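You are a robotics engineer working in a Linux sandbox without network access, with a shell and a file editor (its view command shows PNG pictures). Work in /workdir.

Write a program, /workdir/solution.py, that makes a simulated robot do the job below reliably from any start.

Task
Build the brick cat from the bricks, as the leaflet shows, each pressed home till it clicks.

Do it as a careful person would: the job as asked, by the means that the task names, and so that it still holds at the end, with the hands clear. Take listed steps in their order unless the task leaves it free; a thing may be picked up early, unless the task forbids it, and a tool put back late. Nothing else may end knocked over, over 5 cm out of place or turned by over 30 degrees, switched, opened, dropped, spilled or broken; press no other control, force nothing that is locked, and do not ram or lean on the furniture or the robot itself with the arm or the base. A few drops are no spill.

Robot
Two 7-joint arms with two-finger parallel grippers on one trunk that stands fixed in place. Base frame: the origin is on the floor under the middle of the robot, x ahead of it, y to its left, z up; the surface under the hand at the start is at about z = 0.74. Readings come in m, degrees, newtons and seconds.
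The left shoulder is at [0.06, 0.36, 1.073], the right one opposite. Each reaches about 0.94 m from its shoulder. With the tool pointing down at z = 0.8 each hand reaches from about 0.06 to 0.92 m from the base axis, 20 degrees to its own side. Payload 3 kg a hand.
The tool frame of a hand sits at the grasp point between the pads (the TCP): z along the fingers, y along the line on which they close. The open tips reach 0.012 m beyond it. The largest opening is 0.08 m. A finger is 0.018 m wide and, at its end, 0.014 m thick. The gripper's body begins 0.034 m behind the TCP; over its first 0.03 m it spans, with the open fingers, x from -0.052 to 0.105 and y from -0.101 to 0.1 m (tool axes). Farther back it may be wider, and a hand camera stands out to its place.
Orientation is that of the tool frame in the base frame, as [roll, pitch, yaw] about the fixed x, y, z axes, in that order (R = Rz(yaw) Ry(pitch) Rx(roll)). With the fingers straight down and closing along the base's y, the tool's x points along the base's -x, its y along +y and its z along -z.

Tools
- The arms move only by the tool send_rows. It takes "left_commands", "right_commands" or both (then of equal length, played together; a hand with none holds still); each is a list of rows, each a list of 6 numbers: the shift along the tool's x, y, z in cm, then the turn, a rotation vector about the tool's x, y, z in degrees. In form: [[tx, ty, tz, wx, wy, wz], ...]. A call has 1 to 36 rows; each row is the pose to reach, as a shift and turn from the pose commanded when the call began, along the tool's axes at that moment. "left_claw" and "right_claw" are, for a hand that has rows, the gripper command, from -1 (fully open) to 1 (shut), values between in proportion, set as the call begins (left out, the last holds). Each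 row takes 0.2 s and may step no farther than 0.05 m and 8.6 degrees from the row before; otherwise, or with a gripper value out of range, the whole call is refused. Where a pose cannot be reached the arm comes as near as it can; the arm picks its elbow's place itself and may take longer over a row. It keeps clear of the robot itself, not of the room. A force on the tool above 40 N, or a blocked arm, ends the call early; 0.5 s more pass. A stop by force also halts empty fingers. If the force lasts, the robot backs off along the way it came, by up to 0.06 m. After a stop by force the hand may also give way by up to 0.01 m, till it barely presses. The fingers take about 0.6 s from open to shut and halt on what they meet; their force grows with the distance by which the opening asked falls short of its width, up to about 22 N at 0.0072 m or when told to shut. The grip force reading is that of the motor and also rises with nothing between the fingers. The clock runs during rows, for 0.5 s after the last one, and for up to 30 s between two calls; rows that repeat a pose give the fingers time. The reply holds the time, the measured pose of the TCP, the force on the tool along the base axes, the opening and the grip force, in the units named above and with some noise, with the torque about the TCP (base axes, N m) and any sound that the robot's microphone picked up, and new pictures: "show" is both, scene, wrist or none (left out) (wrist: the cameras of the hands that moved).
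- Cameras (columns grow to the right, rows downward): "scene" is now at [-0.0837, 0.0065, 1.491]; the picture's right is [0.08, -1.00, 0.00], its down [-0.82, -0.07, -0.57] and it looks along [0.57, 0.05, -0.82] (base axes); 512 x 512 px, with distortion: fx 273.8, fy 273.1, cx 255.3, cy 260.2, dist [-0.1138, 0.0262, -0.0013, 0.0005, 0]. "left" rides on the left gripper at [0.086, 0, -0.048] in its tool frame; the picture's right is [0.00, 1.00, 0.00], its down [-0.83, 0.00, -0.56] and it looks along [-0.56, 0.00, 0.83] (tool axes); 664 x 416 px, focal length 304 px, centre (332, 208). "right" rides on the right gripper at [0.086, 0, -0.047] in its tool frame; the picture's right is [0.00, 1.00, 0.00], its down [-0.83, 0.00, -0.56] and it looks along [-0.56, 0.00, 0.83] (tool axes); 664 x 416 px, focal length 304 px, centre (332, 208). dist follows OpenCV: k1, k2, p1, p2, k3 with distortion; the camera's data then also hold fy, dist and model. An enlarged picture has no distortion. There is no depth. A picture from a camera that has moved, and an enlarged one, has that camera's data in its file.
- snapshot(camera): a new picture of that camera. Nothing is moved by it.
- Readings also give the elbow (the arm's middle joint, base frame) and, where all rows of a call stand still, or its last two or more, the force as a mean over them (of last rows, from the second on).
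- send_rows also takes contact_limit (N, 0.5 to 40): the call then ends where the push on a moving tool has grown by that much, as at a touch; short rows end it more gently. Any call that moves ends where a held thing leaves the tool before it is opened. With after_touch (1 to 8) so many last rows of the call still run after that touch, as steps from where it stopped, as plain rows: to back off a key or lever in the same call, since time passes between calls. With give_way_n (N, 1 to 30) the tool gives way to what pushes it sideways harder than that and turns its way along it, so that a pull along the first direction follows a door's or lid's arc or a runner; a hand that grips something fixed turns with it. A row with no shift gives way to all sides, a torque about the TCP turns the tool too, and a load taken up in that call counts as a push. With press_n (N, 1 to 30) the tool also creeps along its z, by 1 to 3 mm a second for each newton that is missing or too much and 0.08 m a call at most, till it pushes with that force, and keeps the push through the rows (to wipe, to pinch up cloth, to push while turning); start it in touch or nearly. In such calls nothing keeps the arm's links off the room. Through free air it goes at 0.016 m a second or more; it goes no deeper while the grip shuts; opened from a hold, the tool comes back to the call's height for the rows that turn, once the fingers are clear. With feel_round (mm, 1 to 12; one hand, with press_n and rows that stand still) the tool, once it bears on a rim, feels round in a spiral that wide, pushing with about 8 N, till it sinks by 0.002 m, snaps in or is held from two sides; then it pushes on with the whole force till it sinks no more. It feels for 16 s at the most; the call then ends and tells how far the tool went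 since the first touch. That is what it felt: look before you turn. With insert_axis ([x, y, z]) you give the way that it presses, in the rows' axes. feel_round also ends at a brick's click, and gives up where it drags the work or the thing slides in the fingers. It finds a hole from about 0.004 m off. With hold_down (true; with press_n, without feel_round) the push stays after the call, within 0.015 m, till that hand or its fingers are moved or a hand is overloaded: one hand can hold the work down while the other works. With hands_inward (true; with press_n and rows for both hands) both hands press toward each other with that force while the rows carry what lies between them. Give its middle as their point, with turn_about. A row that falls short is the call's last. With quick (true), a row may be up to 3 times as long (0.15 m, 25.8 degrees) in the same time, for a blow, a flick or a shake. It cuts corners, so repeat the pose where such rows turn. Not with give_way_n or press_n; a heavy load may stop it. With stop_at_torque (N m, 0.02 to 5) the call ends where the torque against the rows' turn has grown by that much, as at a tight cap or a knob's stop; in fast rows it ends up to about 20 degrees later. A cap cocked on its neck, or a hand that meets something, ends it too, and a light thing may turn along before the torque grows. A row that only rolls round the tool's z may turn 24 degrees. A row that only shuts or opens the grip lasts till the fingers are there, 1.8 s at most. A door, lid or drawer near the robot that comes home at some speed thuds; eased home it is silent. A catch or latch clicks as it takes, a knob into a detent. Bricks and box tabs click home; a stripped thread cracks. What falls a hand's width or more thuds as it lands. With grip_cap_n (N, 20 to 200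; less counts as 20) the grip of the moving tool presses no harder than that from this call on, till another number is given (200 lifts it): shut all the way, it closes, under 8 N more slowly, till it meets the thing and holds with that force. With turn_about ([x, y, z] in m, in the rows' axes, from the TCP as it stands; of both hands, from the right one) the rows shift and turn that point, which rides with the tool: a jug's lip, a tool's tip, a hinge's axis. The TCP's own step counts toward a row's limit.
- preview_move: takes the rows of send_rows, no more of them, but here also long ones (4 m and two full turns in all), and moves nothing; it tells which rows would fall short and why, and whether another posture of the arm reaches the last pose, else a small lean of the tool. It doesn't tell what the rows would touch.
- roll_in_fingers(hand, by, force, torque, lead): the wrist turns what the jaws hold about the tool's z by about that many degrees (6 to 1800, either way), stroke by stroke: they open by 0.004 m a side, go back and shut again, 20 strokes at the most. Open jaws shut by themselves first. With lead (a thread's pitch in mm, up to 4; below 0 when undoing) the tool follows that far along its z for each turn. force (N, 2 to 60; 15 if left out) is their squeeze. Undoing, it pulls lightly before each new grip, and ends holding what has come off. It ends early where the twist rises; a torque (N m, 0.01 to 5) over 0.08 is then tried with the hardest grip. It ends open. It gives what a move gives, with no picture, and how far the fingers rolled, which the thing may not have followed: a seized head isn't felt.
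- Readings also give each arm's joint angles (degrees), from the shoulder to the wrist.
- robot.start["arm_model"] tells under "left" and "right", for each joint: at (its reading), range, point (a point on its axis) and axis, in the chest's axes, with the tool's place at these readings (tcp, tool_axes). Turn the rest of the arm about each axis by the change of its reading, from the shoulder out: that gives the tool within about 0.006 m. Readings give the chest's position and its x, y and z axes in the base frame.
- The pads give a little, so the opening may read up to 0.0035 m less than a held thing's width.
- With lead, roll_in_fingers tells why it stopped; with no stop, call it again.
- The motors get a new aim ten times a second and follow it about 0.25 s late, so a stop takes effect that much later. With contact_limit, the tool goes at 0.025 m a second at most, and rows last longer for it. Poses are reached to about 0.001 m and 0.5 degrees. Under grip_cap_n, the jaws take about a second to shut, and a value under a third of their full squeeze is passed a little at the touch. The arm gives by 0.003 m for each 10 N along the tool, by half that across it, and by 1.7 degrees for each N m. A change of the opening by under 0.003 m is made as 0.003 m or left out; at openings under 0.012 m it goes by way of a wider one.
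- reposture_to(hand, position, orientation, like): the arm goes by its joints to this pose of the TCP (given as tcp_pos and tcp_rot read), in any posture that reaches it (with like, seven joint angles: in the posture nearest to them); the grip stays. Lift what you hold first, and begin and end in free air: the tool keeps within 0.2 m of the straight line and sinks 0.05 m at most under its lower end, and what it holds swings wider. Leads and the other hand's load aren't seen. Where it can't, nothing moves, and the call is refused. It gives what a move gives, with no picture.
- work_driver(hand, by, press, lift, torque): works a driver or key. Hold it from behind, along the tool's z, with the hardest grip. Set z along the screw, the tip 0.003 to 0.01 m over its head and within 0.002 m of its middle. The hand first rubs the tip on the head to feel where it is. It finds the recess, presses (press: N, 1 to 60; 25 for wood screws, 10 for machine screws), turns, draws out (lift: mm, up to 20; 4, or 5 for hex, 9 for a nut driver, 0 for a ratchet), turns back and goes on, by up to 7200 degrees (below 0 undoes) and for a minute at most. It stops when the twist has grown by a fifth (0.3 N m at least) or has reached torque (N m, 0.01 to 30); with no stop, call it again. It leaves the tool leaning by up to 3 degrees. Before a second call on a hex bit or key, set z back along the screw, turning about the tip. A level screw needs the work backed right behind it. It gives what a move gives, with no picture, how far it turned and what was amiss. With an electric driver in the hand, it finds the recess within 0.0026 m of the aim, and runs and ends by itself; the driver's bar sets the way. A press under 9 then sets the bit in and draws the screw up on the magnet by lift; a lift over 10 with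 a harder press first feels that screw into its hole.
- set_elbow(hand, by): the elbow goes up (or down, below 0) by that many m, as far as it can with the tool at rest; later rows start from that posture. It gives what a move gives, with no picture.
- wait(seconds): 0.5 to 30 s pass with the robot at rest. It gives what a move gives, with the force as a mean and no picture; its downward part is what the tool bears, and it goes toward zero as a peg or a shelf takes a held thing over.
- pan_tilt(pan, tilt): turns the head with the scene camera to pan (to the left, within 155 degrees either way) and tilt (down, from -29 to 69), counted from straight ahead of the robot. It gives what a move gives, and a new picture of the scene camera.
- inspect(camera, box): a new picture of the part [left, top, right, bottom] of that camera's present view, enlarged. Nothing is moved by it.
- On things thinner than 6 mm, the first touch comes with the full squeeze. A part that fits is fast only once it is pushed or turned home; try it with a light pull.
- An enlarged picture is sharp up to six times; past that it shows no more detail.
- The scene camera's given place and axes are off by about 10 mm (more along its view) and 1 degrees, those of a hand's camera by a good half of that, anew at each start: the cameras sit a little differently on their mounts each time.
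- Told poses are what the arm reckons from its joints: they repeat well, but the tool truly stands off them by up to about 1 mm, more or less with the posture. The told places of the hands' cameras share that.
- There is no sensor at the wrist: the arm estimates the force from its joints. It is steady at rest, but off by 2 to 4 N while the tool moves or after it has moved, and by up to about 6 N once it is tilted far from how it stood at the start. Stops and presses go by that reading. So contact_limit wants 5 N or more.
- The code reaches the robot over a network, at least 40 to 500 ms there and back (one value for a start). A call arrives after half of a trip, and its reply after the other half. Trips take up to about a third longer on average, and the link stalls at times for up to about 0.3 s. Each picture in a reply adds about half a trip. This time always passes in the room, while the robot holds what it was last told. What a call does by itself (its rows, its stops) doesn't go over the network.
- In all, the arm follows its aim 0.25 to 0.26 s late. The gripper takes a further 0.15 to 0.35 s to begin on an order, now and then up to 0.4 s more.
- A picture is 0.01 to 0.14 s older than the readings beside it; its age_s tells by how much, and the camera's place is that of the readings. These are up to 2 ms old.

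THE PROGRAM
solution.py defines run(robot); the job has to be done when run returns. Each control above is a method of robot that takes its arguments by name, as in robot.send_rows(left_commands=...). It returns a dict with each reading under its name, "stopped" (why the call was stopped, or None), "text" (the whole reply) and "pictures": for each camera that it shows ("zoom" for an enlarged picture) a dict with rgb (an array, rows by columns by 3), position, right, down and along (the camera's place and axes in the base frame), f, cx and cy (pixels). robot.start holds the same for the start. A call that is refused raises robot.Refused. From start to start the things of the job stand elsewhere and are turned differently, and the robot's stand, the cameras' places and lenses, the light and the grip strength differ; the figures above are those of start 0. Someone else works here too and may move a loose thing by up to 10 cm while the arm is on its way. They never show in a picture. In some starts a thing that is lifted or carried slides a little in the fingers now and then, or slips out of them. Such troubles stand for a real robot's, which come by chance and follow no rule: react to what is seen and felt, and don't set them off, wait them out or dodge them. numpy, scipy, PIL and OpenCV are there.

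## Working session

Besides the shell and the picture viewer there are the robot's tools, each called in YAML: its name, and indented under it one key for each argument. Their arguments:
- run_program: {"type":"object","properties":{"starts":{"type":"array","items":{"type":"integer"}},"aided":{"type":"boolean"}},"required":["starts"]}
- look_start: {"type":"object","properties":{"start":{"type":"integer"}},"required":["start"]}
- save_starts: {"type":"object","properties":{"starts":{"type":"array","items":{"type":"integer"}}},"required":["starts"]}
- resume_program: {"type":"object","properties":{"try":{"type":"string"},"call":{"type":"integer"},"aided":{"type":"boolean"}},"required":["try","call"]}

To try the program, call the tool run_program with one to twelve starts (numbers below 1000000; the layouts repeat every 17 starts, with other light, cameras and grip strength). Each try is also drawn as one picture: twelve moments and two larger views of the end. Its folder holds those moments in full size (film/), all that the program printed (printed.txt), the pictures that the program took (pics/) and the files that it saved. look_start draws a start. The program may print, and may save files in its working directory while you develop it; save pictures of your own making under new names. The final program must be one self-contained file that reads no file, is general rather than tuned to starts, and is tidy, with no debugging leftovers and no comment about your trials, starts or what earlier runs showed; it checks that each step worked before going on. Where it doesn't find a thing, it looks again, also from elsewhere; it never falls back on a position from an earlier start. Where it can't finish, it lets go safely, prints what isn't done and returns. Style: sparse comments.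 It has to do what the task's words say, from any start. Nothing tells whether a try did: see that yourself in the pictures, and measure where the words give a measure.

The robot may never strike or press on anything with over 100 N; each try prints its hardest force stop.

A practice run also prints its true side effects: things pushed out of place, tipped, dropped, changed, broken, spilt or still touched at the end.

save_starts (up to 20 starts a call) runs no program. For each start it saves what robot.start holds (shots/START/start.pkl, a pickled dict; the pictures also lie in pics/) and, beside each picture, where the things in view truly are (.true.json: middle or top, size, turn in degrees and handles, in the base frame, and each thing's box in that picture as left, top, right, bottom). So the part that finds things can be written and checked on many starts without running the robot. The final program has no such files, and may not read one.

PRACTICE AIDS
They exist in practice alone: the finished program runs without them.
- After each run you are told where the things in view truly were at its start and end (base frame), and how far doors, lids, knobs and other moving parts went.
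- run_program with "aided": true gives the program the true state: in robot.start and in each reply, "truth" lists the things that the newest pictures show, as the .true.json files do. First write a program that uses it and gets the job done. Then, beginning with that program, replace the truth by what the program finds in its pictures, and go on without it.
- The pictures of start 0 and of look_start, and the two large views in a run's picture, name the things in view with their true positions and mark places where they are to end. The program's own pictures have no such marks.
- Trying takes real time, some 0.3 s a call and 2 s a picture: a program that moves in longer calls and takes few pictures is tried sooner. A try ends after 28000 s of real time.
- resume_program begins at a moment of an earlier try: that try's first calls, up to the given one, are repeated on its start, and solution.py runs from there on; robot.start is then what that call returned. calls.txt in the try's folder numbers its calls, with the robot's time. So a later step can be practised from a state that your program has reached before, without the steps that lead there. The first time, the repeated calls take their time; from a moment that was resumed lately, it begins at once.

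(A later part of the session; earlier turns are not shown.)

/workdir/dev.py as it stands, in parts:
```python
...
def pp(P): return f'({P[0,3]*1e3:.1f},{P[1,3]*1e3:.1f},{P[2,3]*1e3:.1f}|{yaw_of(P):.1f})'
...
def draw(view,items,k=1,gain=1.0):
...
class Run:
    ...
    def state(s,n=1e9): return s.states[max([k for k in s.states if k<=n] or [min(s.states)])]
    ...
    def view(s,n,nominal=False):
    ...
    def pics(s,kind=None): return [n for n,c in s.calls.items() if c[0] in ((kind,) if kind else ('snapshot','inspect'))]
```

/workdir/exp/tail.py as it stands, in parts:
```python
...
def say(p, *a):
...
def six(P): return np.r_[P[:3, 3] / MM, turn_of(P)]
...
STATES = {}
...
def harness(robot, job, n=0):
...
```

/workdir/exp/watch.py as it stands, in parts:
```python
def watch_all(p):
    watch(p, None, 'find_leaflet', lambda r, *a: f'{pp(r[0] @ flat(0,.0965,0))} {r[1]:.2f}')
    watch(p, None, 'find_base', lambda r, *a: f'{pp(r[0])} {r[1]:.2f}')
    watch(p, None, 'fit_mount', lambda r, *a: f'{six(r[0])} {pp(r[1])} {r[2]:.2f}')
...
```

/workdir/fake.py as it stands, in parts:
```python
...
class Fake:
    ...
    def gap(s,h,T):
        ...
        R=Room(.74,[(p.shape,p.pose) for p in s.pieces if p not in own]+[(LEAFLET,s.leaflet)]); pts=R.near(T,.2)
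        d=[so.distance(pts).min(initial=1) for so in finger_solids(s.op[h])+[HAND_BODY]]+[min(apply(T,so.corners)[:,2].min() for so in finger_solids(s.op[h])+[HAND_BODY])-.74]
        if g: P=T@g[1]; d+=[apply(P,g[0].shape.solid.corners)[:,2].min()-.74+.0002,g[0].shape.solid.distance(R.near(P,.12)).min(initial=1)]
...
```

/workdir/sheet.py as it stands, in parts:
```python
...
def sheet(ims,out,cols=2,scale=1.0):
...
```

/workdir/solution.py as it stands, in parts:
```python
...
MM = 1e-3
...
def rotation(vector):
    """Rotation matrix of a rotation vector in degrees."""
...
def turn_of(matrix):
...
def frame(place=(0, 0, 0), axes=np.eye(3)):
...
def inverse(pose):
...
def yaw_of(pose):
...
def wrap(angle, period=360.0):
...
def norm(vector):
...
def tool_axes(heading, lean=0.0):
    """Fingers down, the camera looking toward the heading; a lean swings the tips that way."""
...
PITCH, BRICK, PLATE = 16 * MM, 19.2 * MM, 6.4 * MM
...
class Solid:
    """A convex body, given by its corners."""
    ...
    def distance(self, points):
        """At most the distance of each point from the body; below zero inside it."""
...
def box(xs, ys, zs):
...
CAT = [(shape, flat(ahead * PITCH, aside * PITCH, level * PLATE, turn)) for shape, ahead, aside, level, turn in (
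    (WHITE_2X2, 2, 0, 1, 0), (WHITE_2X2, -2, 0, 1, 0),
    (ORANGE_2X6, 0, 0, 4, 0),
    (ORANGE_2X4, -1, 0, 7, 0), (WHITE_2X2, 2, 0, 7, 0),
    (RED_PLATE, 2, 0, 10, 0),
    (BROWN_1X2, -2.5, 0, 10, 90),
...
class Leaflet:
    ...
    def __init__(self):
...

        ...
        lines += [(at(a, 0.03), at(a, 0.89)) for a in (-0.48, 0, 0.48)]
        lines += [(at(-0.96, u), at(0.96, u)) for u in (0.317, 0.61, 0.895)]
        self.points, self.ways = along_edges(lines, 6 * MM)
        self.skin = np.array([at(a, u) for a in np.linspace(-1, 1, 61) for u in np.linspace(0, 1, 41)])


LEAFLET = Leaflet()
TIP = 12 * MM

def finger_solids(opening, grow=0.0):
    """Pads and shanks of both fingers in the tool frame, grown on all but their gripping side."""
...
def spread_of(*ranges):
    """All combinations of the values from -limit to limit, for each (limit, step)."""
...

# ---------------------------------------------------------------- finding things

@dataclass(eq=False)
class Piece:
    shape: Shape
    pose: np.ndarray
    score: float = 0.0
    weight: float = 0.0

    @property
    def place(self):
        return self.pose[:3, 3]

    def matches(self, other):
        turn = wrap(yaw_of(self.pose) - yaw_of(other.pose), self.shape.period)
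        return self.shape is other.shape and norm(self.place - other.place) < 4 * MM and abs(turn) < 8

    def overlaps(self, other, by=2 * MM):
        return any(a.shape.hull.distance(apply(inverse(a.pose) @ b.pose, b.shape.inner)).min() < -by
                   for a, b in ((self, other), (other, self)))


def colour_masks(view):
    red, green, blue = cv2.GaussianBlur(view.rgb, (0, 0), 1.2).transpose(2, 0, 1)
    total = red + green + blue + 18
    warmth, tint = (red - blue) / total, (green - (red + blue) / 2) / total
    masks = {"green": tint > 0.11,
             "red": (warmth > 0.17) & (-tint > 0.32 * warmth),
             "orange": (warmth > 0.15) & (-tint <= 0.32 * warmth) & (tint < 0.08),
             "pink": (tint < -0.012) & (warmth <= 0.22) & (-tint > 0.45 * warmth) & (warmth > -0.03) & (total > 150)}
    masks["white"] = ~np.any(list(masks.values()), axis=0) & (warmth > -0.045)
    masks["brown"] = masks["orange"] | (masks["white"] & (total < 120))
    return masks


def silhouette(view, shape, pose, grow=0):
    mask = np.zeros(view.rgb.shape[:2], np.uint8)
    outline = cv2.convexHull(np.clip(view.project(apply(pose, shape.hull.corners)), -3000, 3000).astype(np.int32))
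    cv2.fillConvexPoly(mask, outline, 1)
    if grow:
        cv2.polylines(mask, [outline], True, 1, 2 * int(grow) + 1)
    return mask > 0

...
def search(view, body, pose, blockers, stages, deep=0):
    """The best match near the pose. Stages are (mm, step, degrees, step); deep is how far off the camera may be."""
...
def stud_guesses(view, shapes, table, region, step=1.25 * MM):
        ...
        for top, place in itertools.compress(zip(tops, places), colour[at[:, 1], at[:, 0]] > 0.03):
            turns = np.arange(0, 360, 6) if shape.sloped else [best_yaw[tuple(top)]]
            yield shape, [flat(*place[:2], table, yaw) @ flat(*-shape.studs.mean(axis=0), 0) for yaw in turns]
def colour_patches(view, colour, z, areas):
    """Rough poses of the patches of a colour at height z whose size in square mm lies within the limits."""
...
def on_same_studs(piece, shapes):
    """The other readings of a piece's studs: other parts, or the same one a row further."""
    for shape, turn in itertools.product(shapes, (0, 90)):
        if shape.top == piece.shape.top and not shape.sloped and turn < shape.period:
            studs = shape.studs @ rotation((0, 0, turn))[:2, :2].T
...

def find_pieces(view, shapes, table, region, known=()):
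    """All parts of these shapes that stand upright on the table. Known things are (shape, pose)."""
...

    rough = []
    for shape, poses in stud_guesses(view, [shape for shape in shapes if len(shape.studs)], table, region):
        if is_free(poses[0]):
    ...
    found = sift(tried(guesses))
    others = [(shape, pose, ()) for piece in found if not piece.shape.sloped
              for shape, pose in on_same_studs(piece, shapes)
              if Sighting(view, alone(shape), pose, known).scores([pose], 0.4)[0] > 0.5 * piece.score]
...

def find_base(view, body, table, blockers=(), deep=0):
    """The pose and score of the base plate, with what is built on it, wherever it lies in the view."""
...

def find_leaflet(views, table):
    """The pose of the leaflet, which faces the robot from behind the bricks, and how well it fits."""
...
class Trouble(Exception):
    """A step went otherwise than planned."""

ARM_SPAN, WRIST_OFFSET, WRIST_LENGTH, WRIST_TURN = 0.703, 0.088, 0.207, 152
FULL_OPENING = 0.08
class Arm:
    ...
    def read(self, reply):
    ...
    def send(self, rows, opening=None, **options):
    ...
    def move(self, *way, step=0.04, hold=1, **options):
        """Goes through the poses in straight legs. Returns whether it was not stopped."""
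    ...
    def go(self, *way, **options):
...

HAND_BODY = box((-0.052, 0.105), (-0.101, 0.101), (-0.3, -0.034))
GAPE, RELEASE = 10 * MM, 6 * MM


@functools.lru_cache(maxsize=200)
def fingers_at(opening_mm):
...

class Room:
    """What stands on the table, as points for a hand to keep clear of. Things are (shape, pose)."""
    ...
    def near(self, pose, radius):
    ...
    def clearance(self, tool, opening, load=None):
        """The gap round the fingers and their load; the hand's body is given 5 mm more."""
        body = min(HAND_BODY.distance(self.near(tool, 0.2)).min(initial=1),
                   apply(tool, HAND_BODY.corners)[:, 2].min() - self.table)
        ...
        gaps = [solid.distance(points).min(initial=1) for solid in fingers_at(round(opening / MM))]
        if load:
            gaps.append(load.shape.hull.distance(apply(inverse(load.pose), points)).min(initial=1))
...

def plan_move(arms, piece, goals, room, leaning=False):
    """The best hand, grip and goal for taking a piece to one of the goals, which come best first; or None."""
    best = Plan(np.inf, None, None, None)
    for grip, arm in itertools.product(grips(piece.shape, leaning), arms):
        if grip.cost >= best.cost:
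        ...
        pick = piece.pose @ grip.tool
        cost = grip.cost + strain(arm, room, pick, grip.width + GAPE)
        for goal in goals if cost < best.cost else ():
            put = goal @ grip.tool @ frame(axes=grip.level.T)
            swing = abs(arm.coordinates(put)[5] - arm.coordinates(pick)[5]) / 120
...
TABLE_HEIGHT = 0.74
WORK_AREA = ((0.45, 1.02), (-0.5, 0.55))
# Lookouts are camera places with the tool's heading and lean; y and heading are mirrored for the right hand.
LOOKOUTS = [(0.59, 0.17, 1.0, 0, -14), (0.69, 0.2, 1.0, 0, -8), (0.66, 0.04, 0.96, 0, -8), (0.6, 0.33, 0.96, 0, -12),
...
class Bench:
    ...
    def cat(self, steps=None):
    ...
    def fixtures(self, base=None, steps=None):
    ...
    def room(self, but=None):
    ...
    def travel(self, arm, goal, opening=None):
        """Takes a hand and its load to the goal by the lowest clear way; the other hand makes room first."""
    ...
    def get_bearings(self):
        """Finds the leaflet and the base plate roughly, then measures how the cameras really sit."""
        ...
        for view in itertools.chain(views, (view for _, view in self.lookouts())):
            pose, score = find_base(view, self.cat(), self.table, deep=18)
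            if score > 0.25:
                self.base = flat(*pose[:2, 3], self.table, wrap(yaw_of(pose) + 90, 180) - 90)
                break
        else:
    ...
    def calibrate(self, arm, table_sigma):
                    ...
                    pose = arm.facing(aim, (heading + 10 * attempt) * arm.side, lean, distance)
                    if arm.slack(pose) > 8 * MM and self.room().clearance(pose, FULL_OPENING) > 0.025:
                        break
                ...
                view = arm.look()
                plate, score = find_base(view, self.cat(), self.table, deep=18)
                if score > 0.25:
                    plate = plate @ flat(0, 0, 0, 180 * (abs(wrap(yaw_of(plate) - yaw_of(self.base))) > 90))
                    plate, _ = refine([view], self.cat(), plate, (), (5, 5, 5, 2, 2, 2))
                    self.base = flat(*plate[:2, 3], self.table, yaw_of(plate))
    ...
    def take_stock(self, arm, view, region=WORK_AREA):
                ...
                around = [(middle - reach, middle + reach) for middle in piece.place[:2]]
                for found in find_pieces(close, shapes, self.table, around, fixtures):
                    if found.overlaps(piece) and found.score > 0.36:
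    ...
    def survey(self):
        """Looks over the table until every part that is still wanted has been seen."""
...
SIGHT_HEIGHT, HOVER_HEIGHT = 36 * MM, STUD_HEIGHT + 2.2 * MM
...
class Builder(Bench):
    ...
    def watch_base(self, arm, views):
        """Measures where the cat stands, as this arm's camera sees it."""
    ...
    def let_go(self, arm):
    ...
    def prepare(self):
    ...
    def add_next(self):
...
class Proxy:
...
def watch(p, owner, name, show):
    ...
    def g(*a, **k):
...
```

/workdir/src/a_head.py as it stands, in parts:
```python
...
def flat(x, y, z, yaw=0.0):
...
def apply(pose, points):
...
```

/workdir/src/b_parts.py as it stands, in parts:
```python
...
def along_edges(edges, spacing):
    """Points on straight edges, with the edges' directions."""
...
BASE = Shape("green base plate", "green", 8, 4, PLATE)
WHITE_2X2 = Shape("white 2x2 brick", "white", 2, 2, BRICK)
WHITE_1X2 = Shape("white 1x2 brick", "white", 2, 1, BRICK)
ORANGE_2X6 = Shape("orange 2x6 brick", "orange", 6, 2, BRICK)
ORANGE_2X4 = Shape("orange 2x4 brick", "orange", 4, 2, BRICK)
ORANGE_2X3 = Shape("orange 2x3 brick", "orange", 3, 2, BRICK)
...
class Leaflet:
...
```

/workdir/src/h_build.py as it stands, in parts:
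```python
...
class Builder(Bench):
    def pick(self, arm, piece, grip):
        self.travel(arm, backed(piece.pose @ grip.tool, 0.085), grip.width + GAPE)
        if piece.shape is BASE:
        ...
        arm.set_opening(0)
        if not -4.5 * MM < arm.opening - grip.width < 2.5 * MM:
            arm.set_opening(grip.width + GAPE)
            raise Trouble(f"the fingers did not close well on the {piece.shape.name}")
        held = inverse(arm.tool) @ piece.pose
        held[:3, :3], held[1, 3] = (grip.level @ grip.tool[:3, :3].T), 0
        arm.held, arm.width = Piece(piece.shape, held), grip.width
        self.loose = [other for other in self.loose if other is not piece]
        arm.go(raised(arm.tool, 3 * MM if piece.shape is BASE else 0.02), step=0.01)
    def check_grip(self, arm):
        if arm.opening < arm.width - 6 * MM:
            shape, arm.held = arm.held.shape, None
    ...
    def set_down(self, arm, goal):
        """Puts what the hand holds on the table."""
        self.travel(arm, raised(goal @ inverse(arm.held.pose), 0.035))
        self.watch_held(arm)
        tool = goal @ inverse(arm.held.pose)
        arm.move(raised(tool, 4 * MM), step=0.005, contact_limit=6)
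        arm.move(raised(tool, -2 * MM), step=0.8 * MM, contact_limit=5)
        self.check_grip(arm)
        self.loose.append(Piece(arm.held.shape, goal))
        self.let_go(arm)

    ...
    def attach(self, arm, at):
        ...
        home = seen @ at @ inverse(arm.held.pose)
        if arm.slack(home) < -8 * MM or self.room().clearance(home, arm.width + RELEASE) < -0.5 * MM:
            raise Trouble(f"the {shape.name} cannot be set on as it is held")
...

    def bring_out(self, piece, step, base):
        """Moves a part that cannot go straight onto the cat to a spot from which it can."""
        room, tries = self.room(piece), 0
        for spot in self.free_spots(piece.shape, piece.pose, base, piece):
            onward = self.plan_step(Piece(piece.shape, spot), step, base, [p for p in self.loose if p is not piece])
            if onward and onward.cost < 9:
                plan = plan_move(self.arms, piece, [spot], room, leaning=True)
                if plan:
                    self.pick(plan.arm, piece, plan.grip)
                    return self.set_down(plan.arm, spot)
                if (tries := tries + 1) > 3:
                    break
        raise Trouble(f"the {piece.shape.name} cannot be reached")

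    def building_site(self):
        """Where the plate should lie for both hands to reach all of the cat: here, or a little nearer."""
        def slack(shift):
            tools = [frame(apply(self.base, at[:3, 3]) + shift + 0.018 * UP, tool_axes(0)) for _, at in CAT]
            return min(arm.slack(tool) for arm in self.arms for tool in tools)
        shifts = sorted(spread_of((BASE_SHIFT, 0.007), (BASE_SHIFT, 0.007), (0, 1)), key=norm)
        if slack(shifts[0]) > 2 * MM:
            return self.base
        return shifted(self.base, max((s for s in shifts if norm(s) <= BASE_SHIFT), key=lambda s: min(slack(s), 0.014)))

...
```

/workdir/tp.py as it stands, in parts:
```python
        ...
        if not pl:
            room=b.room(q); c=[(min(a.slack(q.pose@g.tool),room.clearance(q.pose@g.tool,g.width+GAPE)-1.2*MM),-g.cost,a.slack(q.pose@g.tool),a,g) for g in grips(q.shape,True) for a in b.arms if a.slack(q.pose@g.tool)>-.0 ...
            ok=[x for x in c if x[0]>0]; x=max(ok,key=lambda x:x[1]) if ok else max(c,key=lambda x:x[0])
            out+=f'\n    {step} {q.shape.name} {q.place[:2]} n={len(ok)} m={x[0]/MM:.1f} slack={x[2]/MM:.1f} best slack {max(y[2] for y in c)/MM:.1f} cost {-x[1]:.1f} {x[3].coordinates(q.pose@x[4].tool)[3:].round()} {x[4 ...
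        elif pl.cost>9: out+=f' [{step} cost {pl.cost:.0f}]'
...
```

View /workdir/pics/s.png

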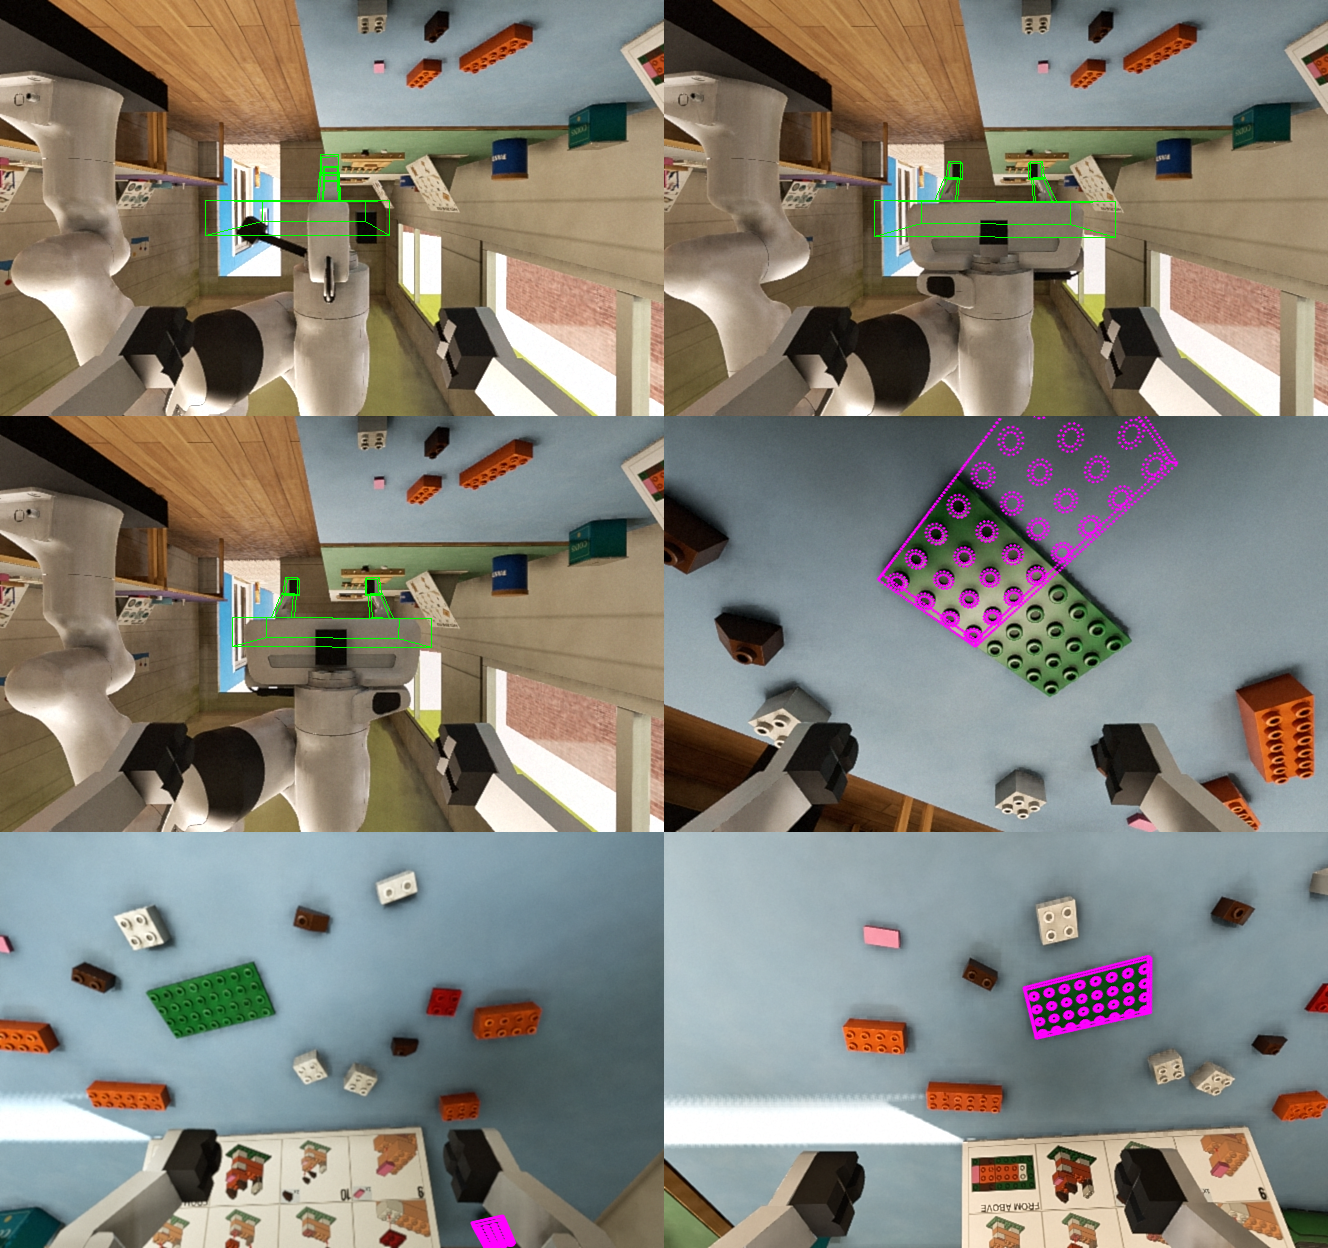

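```bash
cd /workdir; python - <<'E'
import json
L=json.load(open('leaflets.json')); L.update({'0':[1.04,.02,-81.5],'8':[1.031,.134,-86],'9':[1.022,.047,-86],'14':[1.02,.004,-97]}); json.dump(L,open('leaflets.json','w'))
E
cat >> dev.py <<'E'
SH={'green base plate':BASE,'white two-by-two brick':WHITE_2X2,'white one-by-two brick':WHITE_1X2,'orange two-by-six brick':ORANGE_2X6,'orange two-by-four brick':ORANGE_2X4,'orange two-by-three brick':ORANGE_2X3,'red two-by-two building plate':RED_PLATE,'brown one-by-two brick':BROWN_1X2,'brown one-by-two sloped brick':BROWN_SLOPE,'pink one-by-two building tile':PINK_TILE}
def layout(s,z=.74):
    T={}
    for c in ('scene','left','right'):
        for t in json.load(open(f'/workdir/shots/{s%17}/pics/000_{c}.true.json'))['things']: T[t['name'],tuple(t['centre'])]=t
    lf=json.load(open('/workdir/leaflets.json'))[str(s%17)]
    return [Piece(SH[t['name']],flat(*t['centre'][:2],z,t['yaw'])) for t in T.values() if t['name'] in SH], flat(lf[0],lf[1],z,lf[2])@flat(0,-.0965,0)
E
cat > t5.py <<'E'
from dev import *
ims=[]
r=Run('012_start14'); st=r.state(); P,LF=layout(14,st['table'])
sn=r.pics('snapshot'); print(sn)
for n in (sn[3],sn[-1]): ims.append(draw(r.view(n),[(LEAFLET,LF)]))
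r=Run('012_start0'); st=r.state(); P,LF=layout(0,st['table']); q=[p for p in P if p.shape is BROWN_1X2][0]
for n in r.pics():
    if n<34 or n>66: continue
    v=r.view(n)
    if not v.inside(v.project(q.place)): continue
    pose,sc,c=settle(v,alone(q.shape),q.pose); print(n,r.calls[n][0],in_full_view(v,q,[]),f'{sc:.2f}',has_colour(v,q.shape,pose),[(f.shape.name,round(f.score,2),round(f.weight)) for f in find_pieces(v,LOOSE_SHAPES,st['table'],[(m-.04,m+.04) for m in q.place[:2]])])
    if len(ims)<4: ims.append(draw(v,[]))
sheet(ims,'pics/s.png')
E
python t5.py
```

```text
[1, 2, 5, 8, 10, 12, 14, 16, 19, 21, 23, 25, 27, 36, 41]
48 snapshot True 0.73 True [('brown 1x2 brick', 0.74, 98)]
52 inspect True 0.85 True [('brown 1x2 brick', 0.85, 118)]
55 snapshot True 0.68 True [('brown 1x2 brick', 0.67, 85)]
56 inspect True 0.82 True [('brown sloped brick', 0.67, 70)]
59 snapshot False 0.87 True [('brown 1x2 brick', 0.87, 119)]
65 snapshot True 0.75 True [('brown 1x2 brick', 0.74, 92)]
66 inspect True 0.86 True [('brown 1x2 brick', 0.87, 114)]
```

View /workdir/pics/s.png

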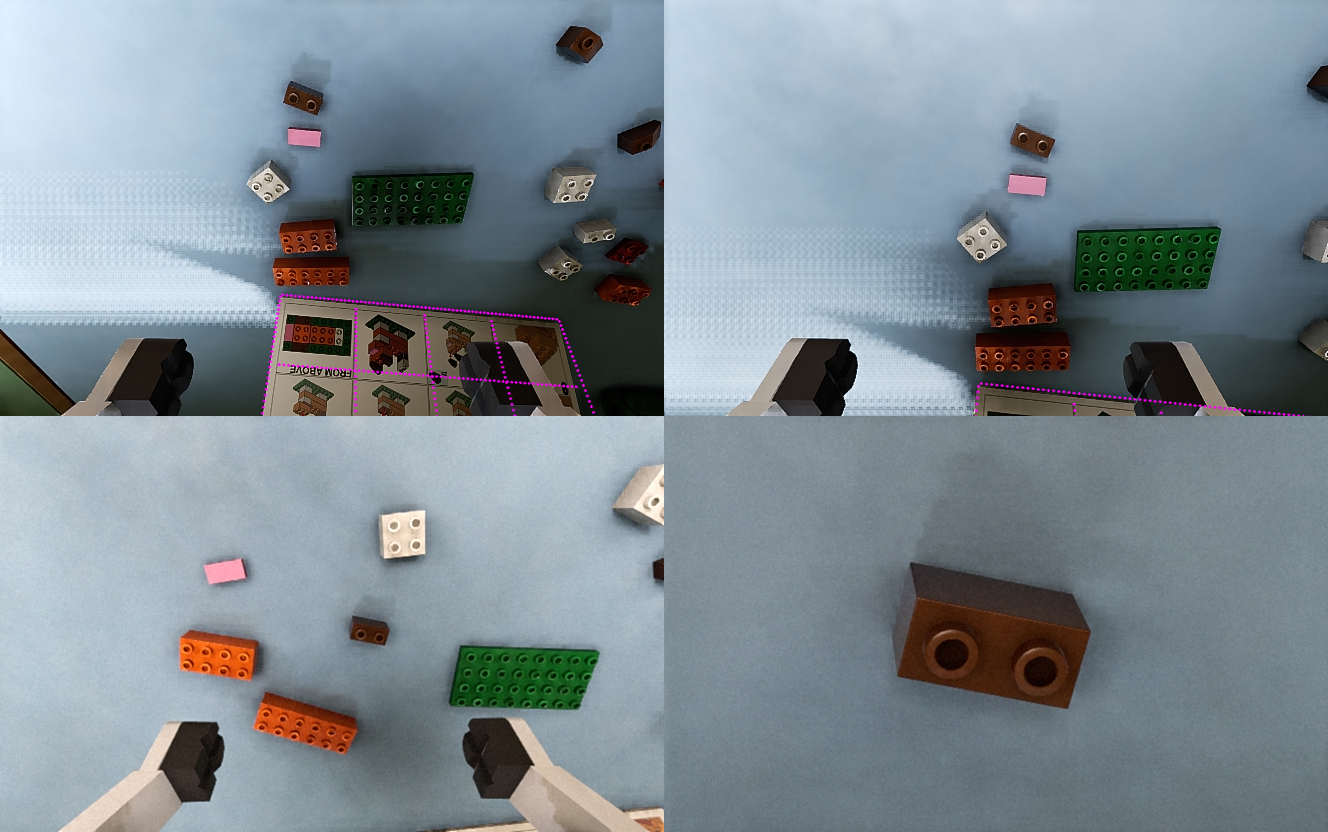

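```bash
cd /workdir; cat > t5.py <<'E'
from dev import *
r=Run('012_start0'); st=r.state(); P,LF=layout(0,st['table']); q=[p for p in P if p.shape is BROWN_1X2][0]
v=r.view(56); reg=[(m-.04,m+.04) for m in q.place[:2]]
m=stud_map(v,st['table']+q.shape.top,reg,.00125); print([(tuple(t),round(float(m[tuple(t)]),2)) for t in peaks(m,5,.1,6)])
for sh,poses in stud_guesses(v,[BROWN_1X2],st['table'],reg): print(pp(poses[0]),Sighting(v,alone(sh),poses[0]).scores(poses,.8))
print(pp(q.pose))
ridge=np.array([0,.0965,.265]); at=lambda a,u:np.array([a*.21,0,0])+u*ridge
for name,lay in (('012_start14',14),('012_start8',8)):
  r=Run(name); st=r.state(); P,LF=layout(lay,.74)
  for n in r.pics('snapshot')[2:4]:
    v=r.view(n)
    for kind,vals in (('u',np.arange(-.03,1.03,.004)),('a',np.arange(-1.05,1.05,.005))):
        sc=[]
        for x in vals:
            s=Sighting(v,alone(LEAFLET),LF); p,w=along_edges([(at(-.95,x),at(.95,x))] if kind=='u' else [(at(x,.03),at(x,.6))],.004); ok=v.inside(v.project(apply(LF,p)))&~v.hidden(apply(LF,p),[]); s.points,s.ways=p[ok],w[ok]
            sc.append(s.scores([LF],1.2)[0] if ok.sum()>12 else 0)
        sc=np.array(sc,np.float32)[None]; print(lay,n,kind,sorted((round(float(vals[j]),3),round(float(sc[0,j]),1)) for _,j in peaks(sc,9,.35,8)))
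E
python t5.py
```

```text
[((np.int64(33), np.int64(38)), 0.43), ((np.int64(30), np.int64(26)), 0.23), ((np.int64(42), np.int64(37)), 0.16), ((np.int64(34), np.int64(19)), 0.15), ((np.int64(28), np.int64(16)), 0.12)]
(687.4,-137.6,741.4|68.1) [0.15]
(687.4,-136.4,741.4|68.1) [0.16]
(697.4,-126.4,741.4|13.6) [0.01]
(687.4,-122.6,741.4|95.3) [0.09]
(684.9,-150.1,741.4|68.1) [0.07]
(691.1,-148.9,741.4|136.2) [0.05]
(692.4,-148.9,741.4|136.2) [0.04]
(688.0,-137.0,741.4|78.0)
14 5 u [(-0.01, 0.4), (0.022, 1.1), (0.054, 0.5), (0.366, 0.6)]
14 5 a [(-0.99, 0.6), (-0.935, 0.5), (-0.47, 0.7), (-0.0, 0.7), (0.98, 0.6)]
14 8 u [(-0.014, 0.4), (0.022, 1.1), (0.054, 0.6), (0.102, 0.4), (0.362, 0.6)]
14 8 a [(-0.935, 0.5), (0.015, 0.5), (0.505, 0.6), (0.965, 0.6), (1.0, 1.1)]
8 5 u [(0.018, 1.1), (0.05, 0.6), (0.362, 0.6)]
8 5 a [(-0.46, 0.6), (0.015, 0.8), (0.475, 0.5), (0.93, 0.4), (0.975, 0.5)]
8 8 u [(-0.014, 0.4), (0.022, 1.1), (0.054, 0.6), (0.362, 0.5)]
8 8 a [(-0.985, 0.5), (-0.955, 0.4), (0.51, 0.6), (0.94, 0.4), (1.005, 1.2)]
```

```bash
cd /workdir; python - <<'E'
def sub(f,*pairs):
    s=open(f).read()
    for a,b in zip(pairs[::2],pairs[1::2]):
        assert s.count(a)==1,(f,a,s.count(a)); s=s.replace(a,b)
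    open(f,'w').write(s)
open('ed.py','w').write('''def sub(f,*pairs):
    f='/workdir/src/'+f+'.py' if '.' not in f else f
    s=open(f).read()
    for a,b in zip(pairs[::2],pairs[1::2]):
        assert s.count(a)==1,(f,a,s.count(a)); s=s.replace(a,b)
    open(f,'w').write(s)
def cut(f,a,b,new):
    f='/workdir/src/'+f+'.py' if '.' not in f else f
    s=open(f).read(); assert s.count(a)==1,(a,s.count(a)); i=s.index(a); j=s.index(b,i) if b else len(s)
    open(f,'w').write(s[:i]+new+s[j:])
''')
from ed import *
sub('b_parts',"for u in np.linspace(0, 1, 41)])\n","for u in np.linspace(0, 1, 41)])\n        self.skin[:, 1] -= 5 * MM\n",
 "(0.317, 0.61, 0.895)","(0.03, 0.325, 0.61, 0.895)")
cut('b_parts','def finger_solids',None,'''HAND = [Solid([(x * side, y, z) for side in (-1, 1) for y in (-0.102, 0.102) for x, z in ((0.025, -0.034), (0.033, -0.1))]),
        box((-0.052, 0), (-0.02, 0.02), (-0.1, -0.036)),
        box((0, 0.105), (-0.024, 0.024), (-0.1, -0.034)),
        box((-0.07, 0.07), (-0.102, 0.102), (-0.3, -0.1))]


@functools.cache
def _finger_solids(opening, grow):
    solids = []
    for side in (-1, 1):
        def level(z, half, inner, outer):
            return [(x * (half + grow) * MM, side * (opening / 2 + y) * MM, z * MM)
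                    for x in (-1, 1) for y in (inner, outer + grow)]
        solids.append(Solid(level(TIP / MM + grow, 9, 0, 14) + level(-7, 9, 0, 17)))
        solids.append(Solid(level(-6, 9.5, 4, 18) + level(-34, 11, 6, 30)))
    return solids


def finger_solids(opening, grow=0.0):
    """Pads and shanks of both fingers in the tool frame, grown on all but their gripping side."""
    return _finger_solids(round(opening / MM), grow / MM)
''')
sub('d_find',"turns = np.arange(0, 360, 6) if shape.sloped else [best_yaw[tuple(top)]]",
 "turns = np.arange(0, 360, 6) if shape.sloped else best_yaw[tuple(top)] + np.array([0, -5, 5, -10, 10])",
 '''    for shape, turn in itertools.product(shapes, (0, 90)):
        if shape.top == piece.shape.top and not shape.sloped and turn < shape.period:''',
 '''    for shape, turn in itertools.product(shapes, (0, 90, 180, 270)):
        if shape.top == piece.shape.top and len(shape.studs) and turn < shape.period:''',
 '''for piece in found if not piece.shape.sloped
              for shape, pose in on_same_studs(piece, shapes)''','''for piece in found for shape, pose in on_same_studs(piece, shapes)''',
 "def find_pieces(view, shapes, table, region, known=()):","def find_pieces(view, shapes, table, region, known=(), likely=()):",
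 "    rough = []\n","    rough = list(likely)\n")
cut('d_find','def find_base(','def find_leaflet(','''def find_base(view, body, table, blockers=(), deep=0, last=None):
    """The pose of the base plate with what is built on it, wherever it lies in the view; or None."""
    patches = [pose @ flat(0, 0, -PLATE) for pose in colour_patches(view, "green", table + PLATE, (1500, 16000))
               if all(low < value < high for value, (low, high) in zip(pose[:3, 3], WORK_AREA))]
    best, most = None, 0.0
    for guess in [last] * (last is not None) + patches:
        pose = search(view, alone(BASE), guess, blockers, ((18, 2, 12, 3), (2, 0.7, 2, 0.7)), deep)
        for turn, cell in itertools.product((0, 90, 180, 270)[:2 * len(body)], spread_of((2, 1), (2, 1), (0, 1))):
            moved = pose @ flat(*cell * PITCH, turn)
            sight = Sighting(view, body, moved, blockers)
            score = sight.scores([moved], 0.5)[0]
            if score > 0.33 and len(sight.points) > 300 and (weight := (score - 0.25) * len(sight.points)) > most:
                best, most = moved, weight
    if best is not None and len(body) == 1:
        return best @ flat(0, 0, 0, 180 * (abs(wrap(yaw_of(best) - NOSE_HEADING)) > 90))
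    return best


''')
sub('d_find','''# ---------------------------------------------------------------- finding things
''','''# ---------------------------------------------------------------- finding things

WORK_AREA = ((0.45, 1.02), (-0.5, 0.55))
NOSE_HEADING = -90

''')
sub('g_table',"WORK_AREA = ((0.45, 1.02), (-0.5, 0.55))\n","",
'''            pose, score = find_base(view, self.cat(), self.table, deep=18)
            if score > 0.25:
                self.base = flat(*pose[:2, 3], self.table, wrap(yaw_of(pose) + 90, 180) - 90)
''','''            if (pose := find_base(view, self.cat(), self.table, deep=18)) is not None:
                self.base = flat(*pose[:2, 3], self.table, yaw_of(pose))
''','''                plate, score = find_base(view, self.cat(), self.table, deep=18)
                if score > 0.25:
                    plate = plate @ flat(0, 0, 0, 180 * (abs(wrap(yaw_of(plate) - yaw_of(self.base))) > 90))
''','''                if (plate := find_base(view, self.cat(), self.table, deep=18, last=self.base)) is not None:
''',"find_pieces(close, shapes, self.table, around, fixtures)","find_pieces(close, shapes, self.table, around, fixtures, [piece])",
"arm.slack(pose) > 8 * MM and","arm.slack(pose) > 15 * MM and")
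sub('e_arm',"0.703, 0.088, 0.207, 152","0.712, 0.088, 0.207, 156")
cut('f_plan','HAND_BODY = box','class Room','''GAPE, RELEASE = 10 * MM, 6 * MM


''')
cut('f_plan','        body = min(HAND_BODY','        if load:','''        points = self.near(tool, 0.2)
        body = min(min(solid.distance(points).min(initial=1), apply(tool, solid.corners)[:, 2].min() - self.table)
                   for solid in HAND)
        points = points[np.abs(points).max(axis=1) < 0.08]
        gaps = [solid.distance(points).min(initial=1) for solid in finger_solids(opening)]
''')
cut('f_plan','@dataclass(eq=False)\nclass Grip','@dataclass(eq=False)\nclass Plan','''@dataclass(eq=False)
class Grip:
    """The tool's pose in a part's frame before the fingers close, and once the part has turned to fit them."""
    tool: np.ndarray
    closed: np.ndarray
    width: float
    opening: float
    cost: float


def make_grip(shape, heading, offset, tips, pitch=0, roll=0, twist=0):
    along, across = shape.size[:2][::-1 if heading % 180 else 1]
    opening = across + GAPE if not twist else (across + GAPE + 0.018 * np.sin(np.radians(abs(twist)))) / np.cos(np.radians(twist))
    axes = tool_axes(twist, pitch) @ rotation((roll, 0, 0))
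    lowest = min((solid.corners @ axes[2]).min() for solid in finger_solids(min(opening, FULL_OPENING)))
    place = (offset - 5 * MM * np.cos(np.radians(heading)) * shape.sloped, 0, tips - lowest)
    tool, closed = (flat(0, 0, 0, heading) @ frame(place, each) for each in (axes, tool_axes(0, pitch)))
    pads = apply(tool, [(0, side * across / 2, TIP) for side in (-1, 1)])[:, 2].max()
    if opening <= FULL_OPENING and abs(place[0]) <= along / 2 - 3 * MM - abs(twist) * 0.3 * MM and pads < 0.8 * shape.height:
        cost = abs(offset) / (4 * MM) + tips / (5 * MM) + across / 0.05 + 0.3 * abs(pitch) + 0.8 * abs(roll) + 0.3 * abs(twist)
        return Grip(tool, closed, across, opening, cost)


@functools.cache
def grips(shape, slanted=False):
    """The ways to hold a part, best first. Slanted ones reach farther but only serve to shift it."""
    headings = (0, 180) if shape.sloped else (0, 90, 180, 270)
    tips = (1 * MM,) if shape.height < BRICK else (3 * MM,) if slanted else (3 * MM, 8 * MM)
    offsets = MM * (spread_of((48, 6 if shape.size[0] < 0.05 else 12)) if slanted else spread_of((8, 4)))[:, 0]
    slants = [(0, -8, 8, -15, 15, -22, -28), (0, -7, 7, -13, 13), (0, -20, 20, -42, 42)] * slanted
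    made = (make_grip(shape, *choice) for choice in itertools.product(headings, offsets, tips, *slants))
    return sorted(filter(None, made), key=lambda grip: grip.cost)


def strain(arm, room, tool, opening):
    """How awkward a pose is for the arm: infinite if it is out of reach or the hand would touch something."""
    slack = arm.slack(tool)
    if slack < 0 or (gap := room.clearance(tool, opening)) < 1.2 * MM:
        return np.inf
    off_side = max(0, -arm.side * tool[1, 3]) / 0.05
    return 4 * max(0, 1 - slack / 0.025) + 6 * max(0, 1 - gap / (5 * MM)) + off_side


''')
sub('f_plan',"def plan_move(arms, piece, goals, room, leaning=False)","def plan_move(arms, piece, goals, room, slanted=False)","grips(piece.shape, leaning)","grips(piece.shape, slanted)",
 "strain(arm, room, pick, grip.width + GAPE)","strain(arm, room, pick, grip.opening)","goal @ grip.tool @ frame(axes=grip.level.T)","goal @ grip.closed",
 ", which come best first; or None","; or None")
s=open('src/h_build.py').read().replace('grip.width + GAPE','grip.opening').replace('leaning=True','slanted=True'); open('src/h_build.py','w').write(s)
sub('h_build','''        held = inverse(arm.tool) @ piece.pose
        held[:3, :3], held[1, 3] = (grip.level @ grip.tool[:3, :3].T), 0
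        arm.held, arm.width = Piece(piece.shape, held), grip.width
''','''        held = inverse(arm.tool) @ piece.pose @ grip.tool @ inverse(grip.closed)
        held[1, 3] = 0
        arm.held, arm.width = Piece(piece.shape, held), max(grip.width, arm.opening)
''',"if not -4.5 * MM < arm.opening - grip.width < 2.5 * MM:","if not grip.width - 4.5 * MM < arm.opening < grip.opening - 7 * MM:",
'''        self.travel(arm, raised(goal @ inverse(arm.held.pose), 0.035))
        self.watch_held(arm)
        tool = goal @ inverse(arm.held.pose)
        arm.move(raised(tool, 4 * MM), step=0.005, contact_limit=6)
        arm.move(raised(tool, -2 * MM), step=0.8 * MM, contact_limit=5)
''','''        tool = goal @ inverse(arm.held.pose)
        self.travel(arm, raised(tool, 0.035))
        self.check_grip(arm)
        if arm.move(raised(tool, 6 * MM), step=0.005, contact_limit=6):
            arm.move(raised(tool, -3 * MM), step=MM, contact_limit=5)
''',"if arm.opening < arm.width - 6 * MM:","if arm.opening < 0.6 * arm.width:")
cut('h_build','    def bring_out','    def building_site','''    def bring_out(self, piece, step, base):
        """Moves a part that cannot go straight onto the cat to a spot from which it can; or a part that blocks it."""
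        others = [other for other in self.loose if other is not piece]
        spots = (spot for spot in self.free_spots(piece.shape, piece.pose, base, piece)
                 if (onward := self.plan_step(Piece(piece.shape, spot), step, base, others)) and onward.cost < 8)
        spots = list(itertools.islice(spots, 5))
        plan = plan_move(self.arms, piece, spots, self.room(piece), slanted=True)
        if not plan and (unhindered := plan_move(self.arms, piece, spots, Room(self.table, self.fixtures()), True)):
            tool = piece.pose @ unhindered.grip.tool
            piece = min(others, key=lambda other: Room(0, [(other.shape, other.pose)]).clearance(tool, unhindered.grip.opening))
            spots = (spot for spot in self.free_spots(piece.shape, piece.pose, base) if norm((spot - tool)[:2, 3]) > 0.14)
            plan = plan_move(self.arms, piece, list(itertools.islice(spots, 10)), self.room(piece), slanted=True)
        if not plan:
            raise Trouble(f"the {piece.shape.name} cannot be reached")
        self.pick(plan.arm, piece, plan.grip)
        self.set_down(plan.arm, plan.goal)

''')
sub('h_build',"if slack(shifts[0]) > 2 * MM:","if slack(shifts[0]) > 11 * MM:","min(slack(s), 0.014)","min(slack(s), 0.022)","if arm.slack(home) < -8 * MM","if arm.slack(home) < -2 * MM")
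s=open('fake.py').read().replace("+[HAND_BODY]]+","]+[min(so.distance(pts).min(initial=1) for so in HAND)]+").replace("+[HAND_BODY])","+HAND)").replace("flat(0,-.0965,0)","flat(0,-.09,0)"); open('fake.py','w').write(s)
s=open('tp.py').read().replace("g.width+GAPE","g.opening").replace("if a.slack(q.pose@g.tool)>-.03","if g.cost<30 and a.slack(q.pose@g.tool)>-.002 and (g.cost<3 or not q.shape.sloped)").replace("x[4].tool[:3,3]/MM}'","x[4].tool[:3,3]/MM} op {x[4].opening/MM:.0f}' if -x[1]>4 or not ok else f' ({step})'"); open('tp.py','w').write(s)
sub('exp/watch.py',"lambda r, *a: f'{pp(r[0])} {r[1]:.2f}')","lambda r, *a: 'None' if r is None else pp(r))")
E
cat src/*.py > solution.py; time python tp.py
```

```text
0 shift [-28.   0.] 1.5
1 shift [0. 0.] (0)
    2 orange 2x6 brick [ 0.789 -0.233] n=276 m=1.8 slack=73.4 best slack 111.5 cost 6.8 [ 1. -7. 98.] [ 0.          0.         19.17598084] op 42
    7 orange 2x3 brick [0.883 0.296] n=89 m=1.5 slack=1.5 best slack 48.1 cost 10.7 [ -4. -10. -63.] [ 6.00000000e+00 -7.34788079e-16  2.02711152e+01] op 42 (11)
2 shift [0. 0.]
    4 white 2x2 brick [0.901 0.194] n=28 m=2.4 slack=2.4 best slack 19.7 cost 9.3 [  -4.  -22. -191.] [3.67394040e-16 6.00000000e+00 1.74976656e+01] op 42
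    7 orange 2x3 brick [0.905 0.307] n=64 m=3.9 slack=3.9 best slack 31.4 cost 8.2 [  -8.  -20. -202.] [ 0.         0.        17.4976656] op 58 (11) (12)
3 shift [0. 0.]
    7 orange 2x3 brick [0.889 0.239] n=59 m=2.1 slack=2.1 best slack 33.2 cost 11.7 [   2.  -16. -148.] [ 0.          0.         21.89590303] op 58 (10)
4 shift [-14.  14.] 1.5 (0)
    2 orange 2x6 brick [ 0.789 -0.197] n=408 m=2.8 slack=66.4 best slack 102.7 cost 6.8 [ 1. -7. 98.] [ 0.          0.         19.17598084] op 42 [7 cost 9] (10) (11)
5 shift [0. 0.] [7 cost 10]
6 shift [0. 0.]
    2 orange 2x6 brick [ 0.815 -0.128] n=164 m=0.4 slack=41.8 best slack 80.0 cost 11.3 [ 13. -10.  77.] [ 0.          0.         20.95416906] op 42 [7 cost 9]
7 shift [-35.   7.] 1.5
    7 orange 2x3 brick [0.899 0.291] n=75 m=5.4 slack=5.4 best slack 34.1 cost 8.2 [   8.  -20. -158.] [ 0.         0.        17.4976656] op 58
8 shift [-35.  21.] 4.4
    2 orange 2x6 brick [ 0.849 -0.078] n=41 m=1.7 slack=1.7 best slack 35.6 cost 14.3 [ 13. -10.  77.] [-12.           0.          20.95416906] op 42 (7) (12)
9 shift [0. 0.]
    2 orange 2x6 brick [ 0.841 -0.159] n=241 m=6.7 slack=6.7 best slack 42.1 cost 6.8 [-1. -7. 85.] [ 0.          0.         19.17598084] op 42 (7) [11 cost 11]
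10 shift [0. 0.] (1) [4 cost 10] (7) (11) (12)
11 shift [0. 0.] (0)
    2 orange 2x6 brick [ 0.819 -0.088] n=289 m=8.1 slack=8.1 best slack 45.2 cost 6.8 [  2.  -7. 105.] [ 0.          0.         19.17598084] op 42 (12)
12 shift [-21.  21.] 1.5
    2 orange 2x6 brick [ 0.773 -0.193] n=40 m=0.3 slack=93.5 best slack 111.2 cost 18.3 [ 11. -10.  50.] [ 0.          0.         16.92048132] op 72 (4)
    7 orange 2x3 brick [0.885 0.261] n=1 m=3.4 slack=8.7 best slack 46.7 cost 20.3 [ -9. -14. -58.] [ 1.20000000e+01 -1.46957616e-15  2.14838944e+01] op 51
13 shift [0. 0.]
    2 orange 2x6 brick [ 0.775 -0.172] n=40 m=0.7 slack=91.0 best slack 105.8 cost 11.6 [  1. -13.  95.] [ 0.          0.         22.56572768] op 42
    7 orange 2x3 brick [0.878 0.29 ] n=198 m=8.8 slack=8.8 best slack 50.4 cost 6.1 [ -9. -12. -37.] [ 0.          0.         16.92048132] op 58 (11)
14 shift [-35.  21.] 1.5
    2 orange 2x6 brick [ 0.841 -0.144] n=12 m=0.0 slack=13.1 best slack 35.3 cost 23.4 [-16. -15. 134.] [-12.          0.         17.4976656] op 72 (7) (10) (12)
15 shift [-14.  -7.] 1.6
    2 orange 2x6 brick [ 0.787 -0.194] n=239 m=0.3 slack=53.0 best slack 106.7 cost 9.6 [ -7.  -4. 122.] [ 0.          0.         16.13577473] op 51
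    7 orange 2x3 brick [0.895 0.305] n=90 m=1.1 slack=1.1 best slack 34.6 cost 7.6 [ -7. -13. -29.] [1.10218212e-15 6.00000000e+00 1.69204813e+01] op 58 (11) (12)
16 shift [-21.  14.] 1.5
    2 orange 2x6 brick [ 0.837 -0.061] n=24 m=1.7 slack=1.7 best slack 17.7 cost 14.6 [ -0. -13.  89.] [-12.           0.          22.56572768] op 42
    7 orange 2x3 brick [0.925 0.277] n=4 m=1.7 slack=1.7 best slack 3.2 cost 17.5 [  -4.  -28. -189.] [3.67394040e-16 6.00000000e+00 1.78206152e+01] op 68
real	0m34.860s
user	0m34.920s
sys	0m0.096s
```

```bash
cd /workdir; cat > exp/full.py <<'E'
def experiment(p):
    def line_up(self, arm, at, home):
        for _ in range(5):
            arm.go(raised(home, HOVER_HEIGHT), hold=2)
            e = six(inverse(raised(home, HOVER_HEIGHT)) @ arm.tool); say(p, '  servo', e)
            if norm(e[:2]) < 0.25 and norm(e[3:]) < 0.35: break
        STATES[p.n] = dict(state(self), home=home, at=at, arm=arm.name)
        h2 = self.watch_base(arm, self.watch_held(arm)) @ at @ inverse(arm.held.pose); say(p, '  low-vs-high', six(inverse(home) @ h2))
        h = arm.name; t0 = arm.tool
        def tell(tag, r): say(p, '  ', tag, 'click' if 'click' in r['text'] else '', (arm.tool - home)[:3, 3] / MM, turn_of(inverse(home) @ arm.tool), arm.force, arm.opening)
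        ok = False
        for kw in (dict(press_n=7), dict(press_n=14), dict(press_n=21), dict(press_n=30), dict(press_n=30, feel_round=3)):
            r = arm.send(np.zeros((6, 6)), **kw); tell(kw, r)
            if 'click' in r['text']: ok = True; break
        for _ in range(3):
            if arm.force[2] > 3.5:
                arm.move(raised(arm.tool, arm.force[2] * 0.35 * MM), step=0.004); say(p, '   unload', (arm.tool - home)[:3, 3] / MM, arm.force)
        if not ok: raise Trouble('no click')
        self.done += 1
        self.let_go(arm)
    Builder.line_up = line_up
def run(robot):
    def job(p):
        watch_all(p); experiment(p)
        b = Builder(p); b.get_bearings(); b.survey(); b.prepare()
        while b.done < len(CAT): b.add_next()
    harness(robot, job)
E
cat src/*.py exp/tail.py exp/watch.py exp/full.py > solution.py; export OMP_NUM_THREADS=1; (python fake.py 16 & python fake.py 0; wait)
```

```text
== 0: built 13 calls 314 pics 108 sim 377s real 87s base moved 28 []
== 16: built 13 calls 340 pics 113 sim 426s real 99s base moved 25 []
```

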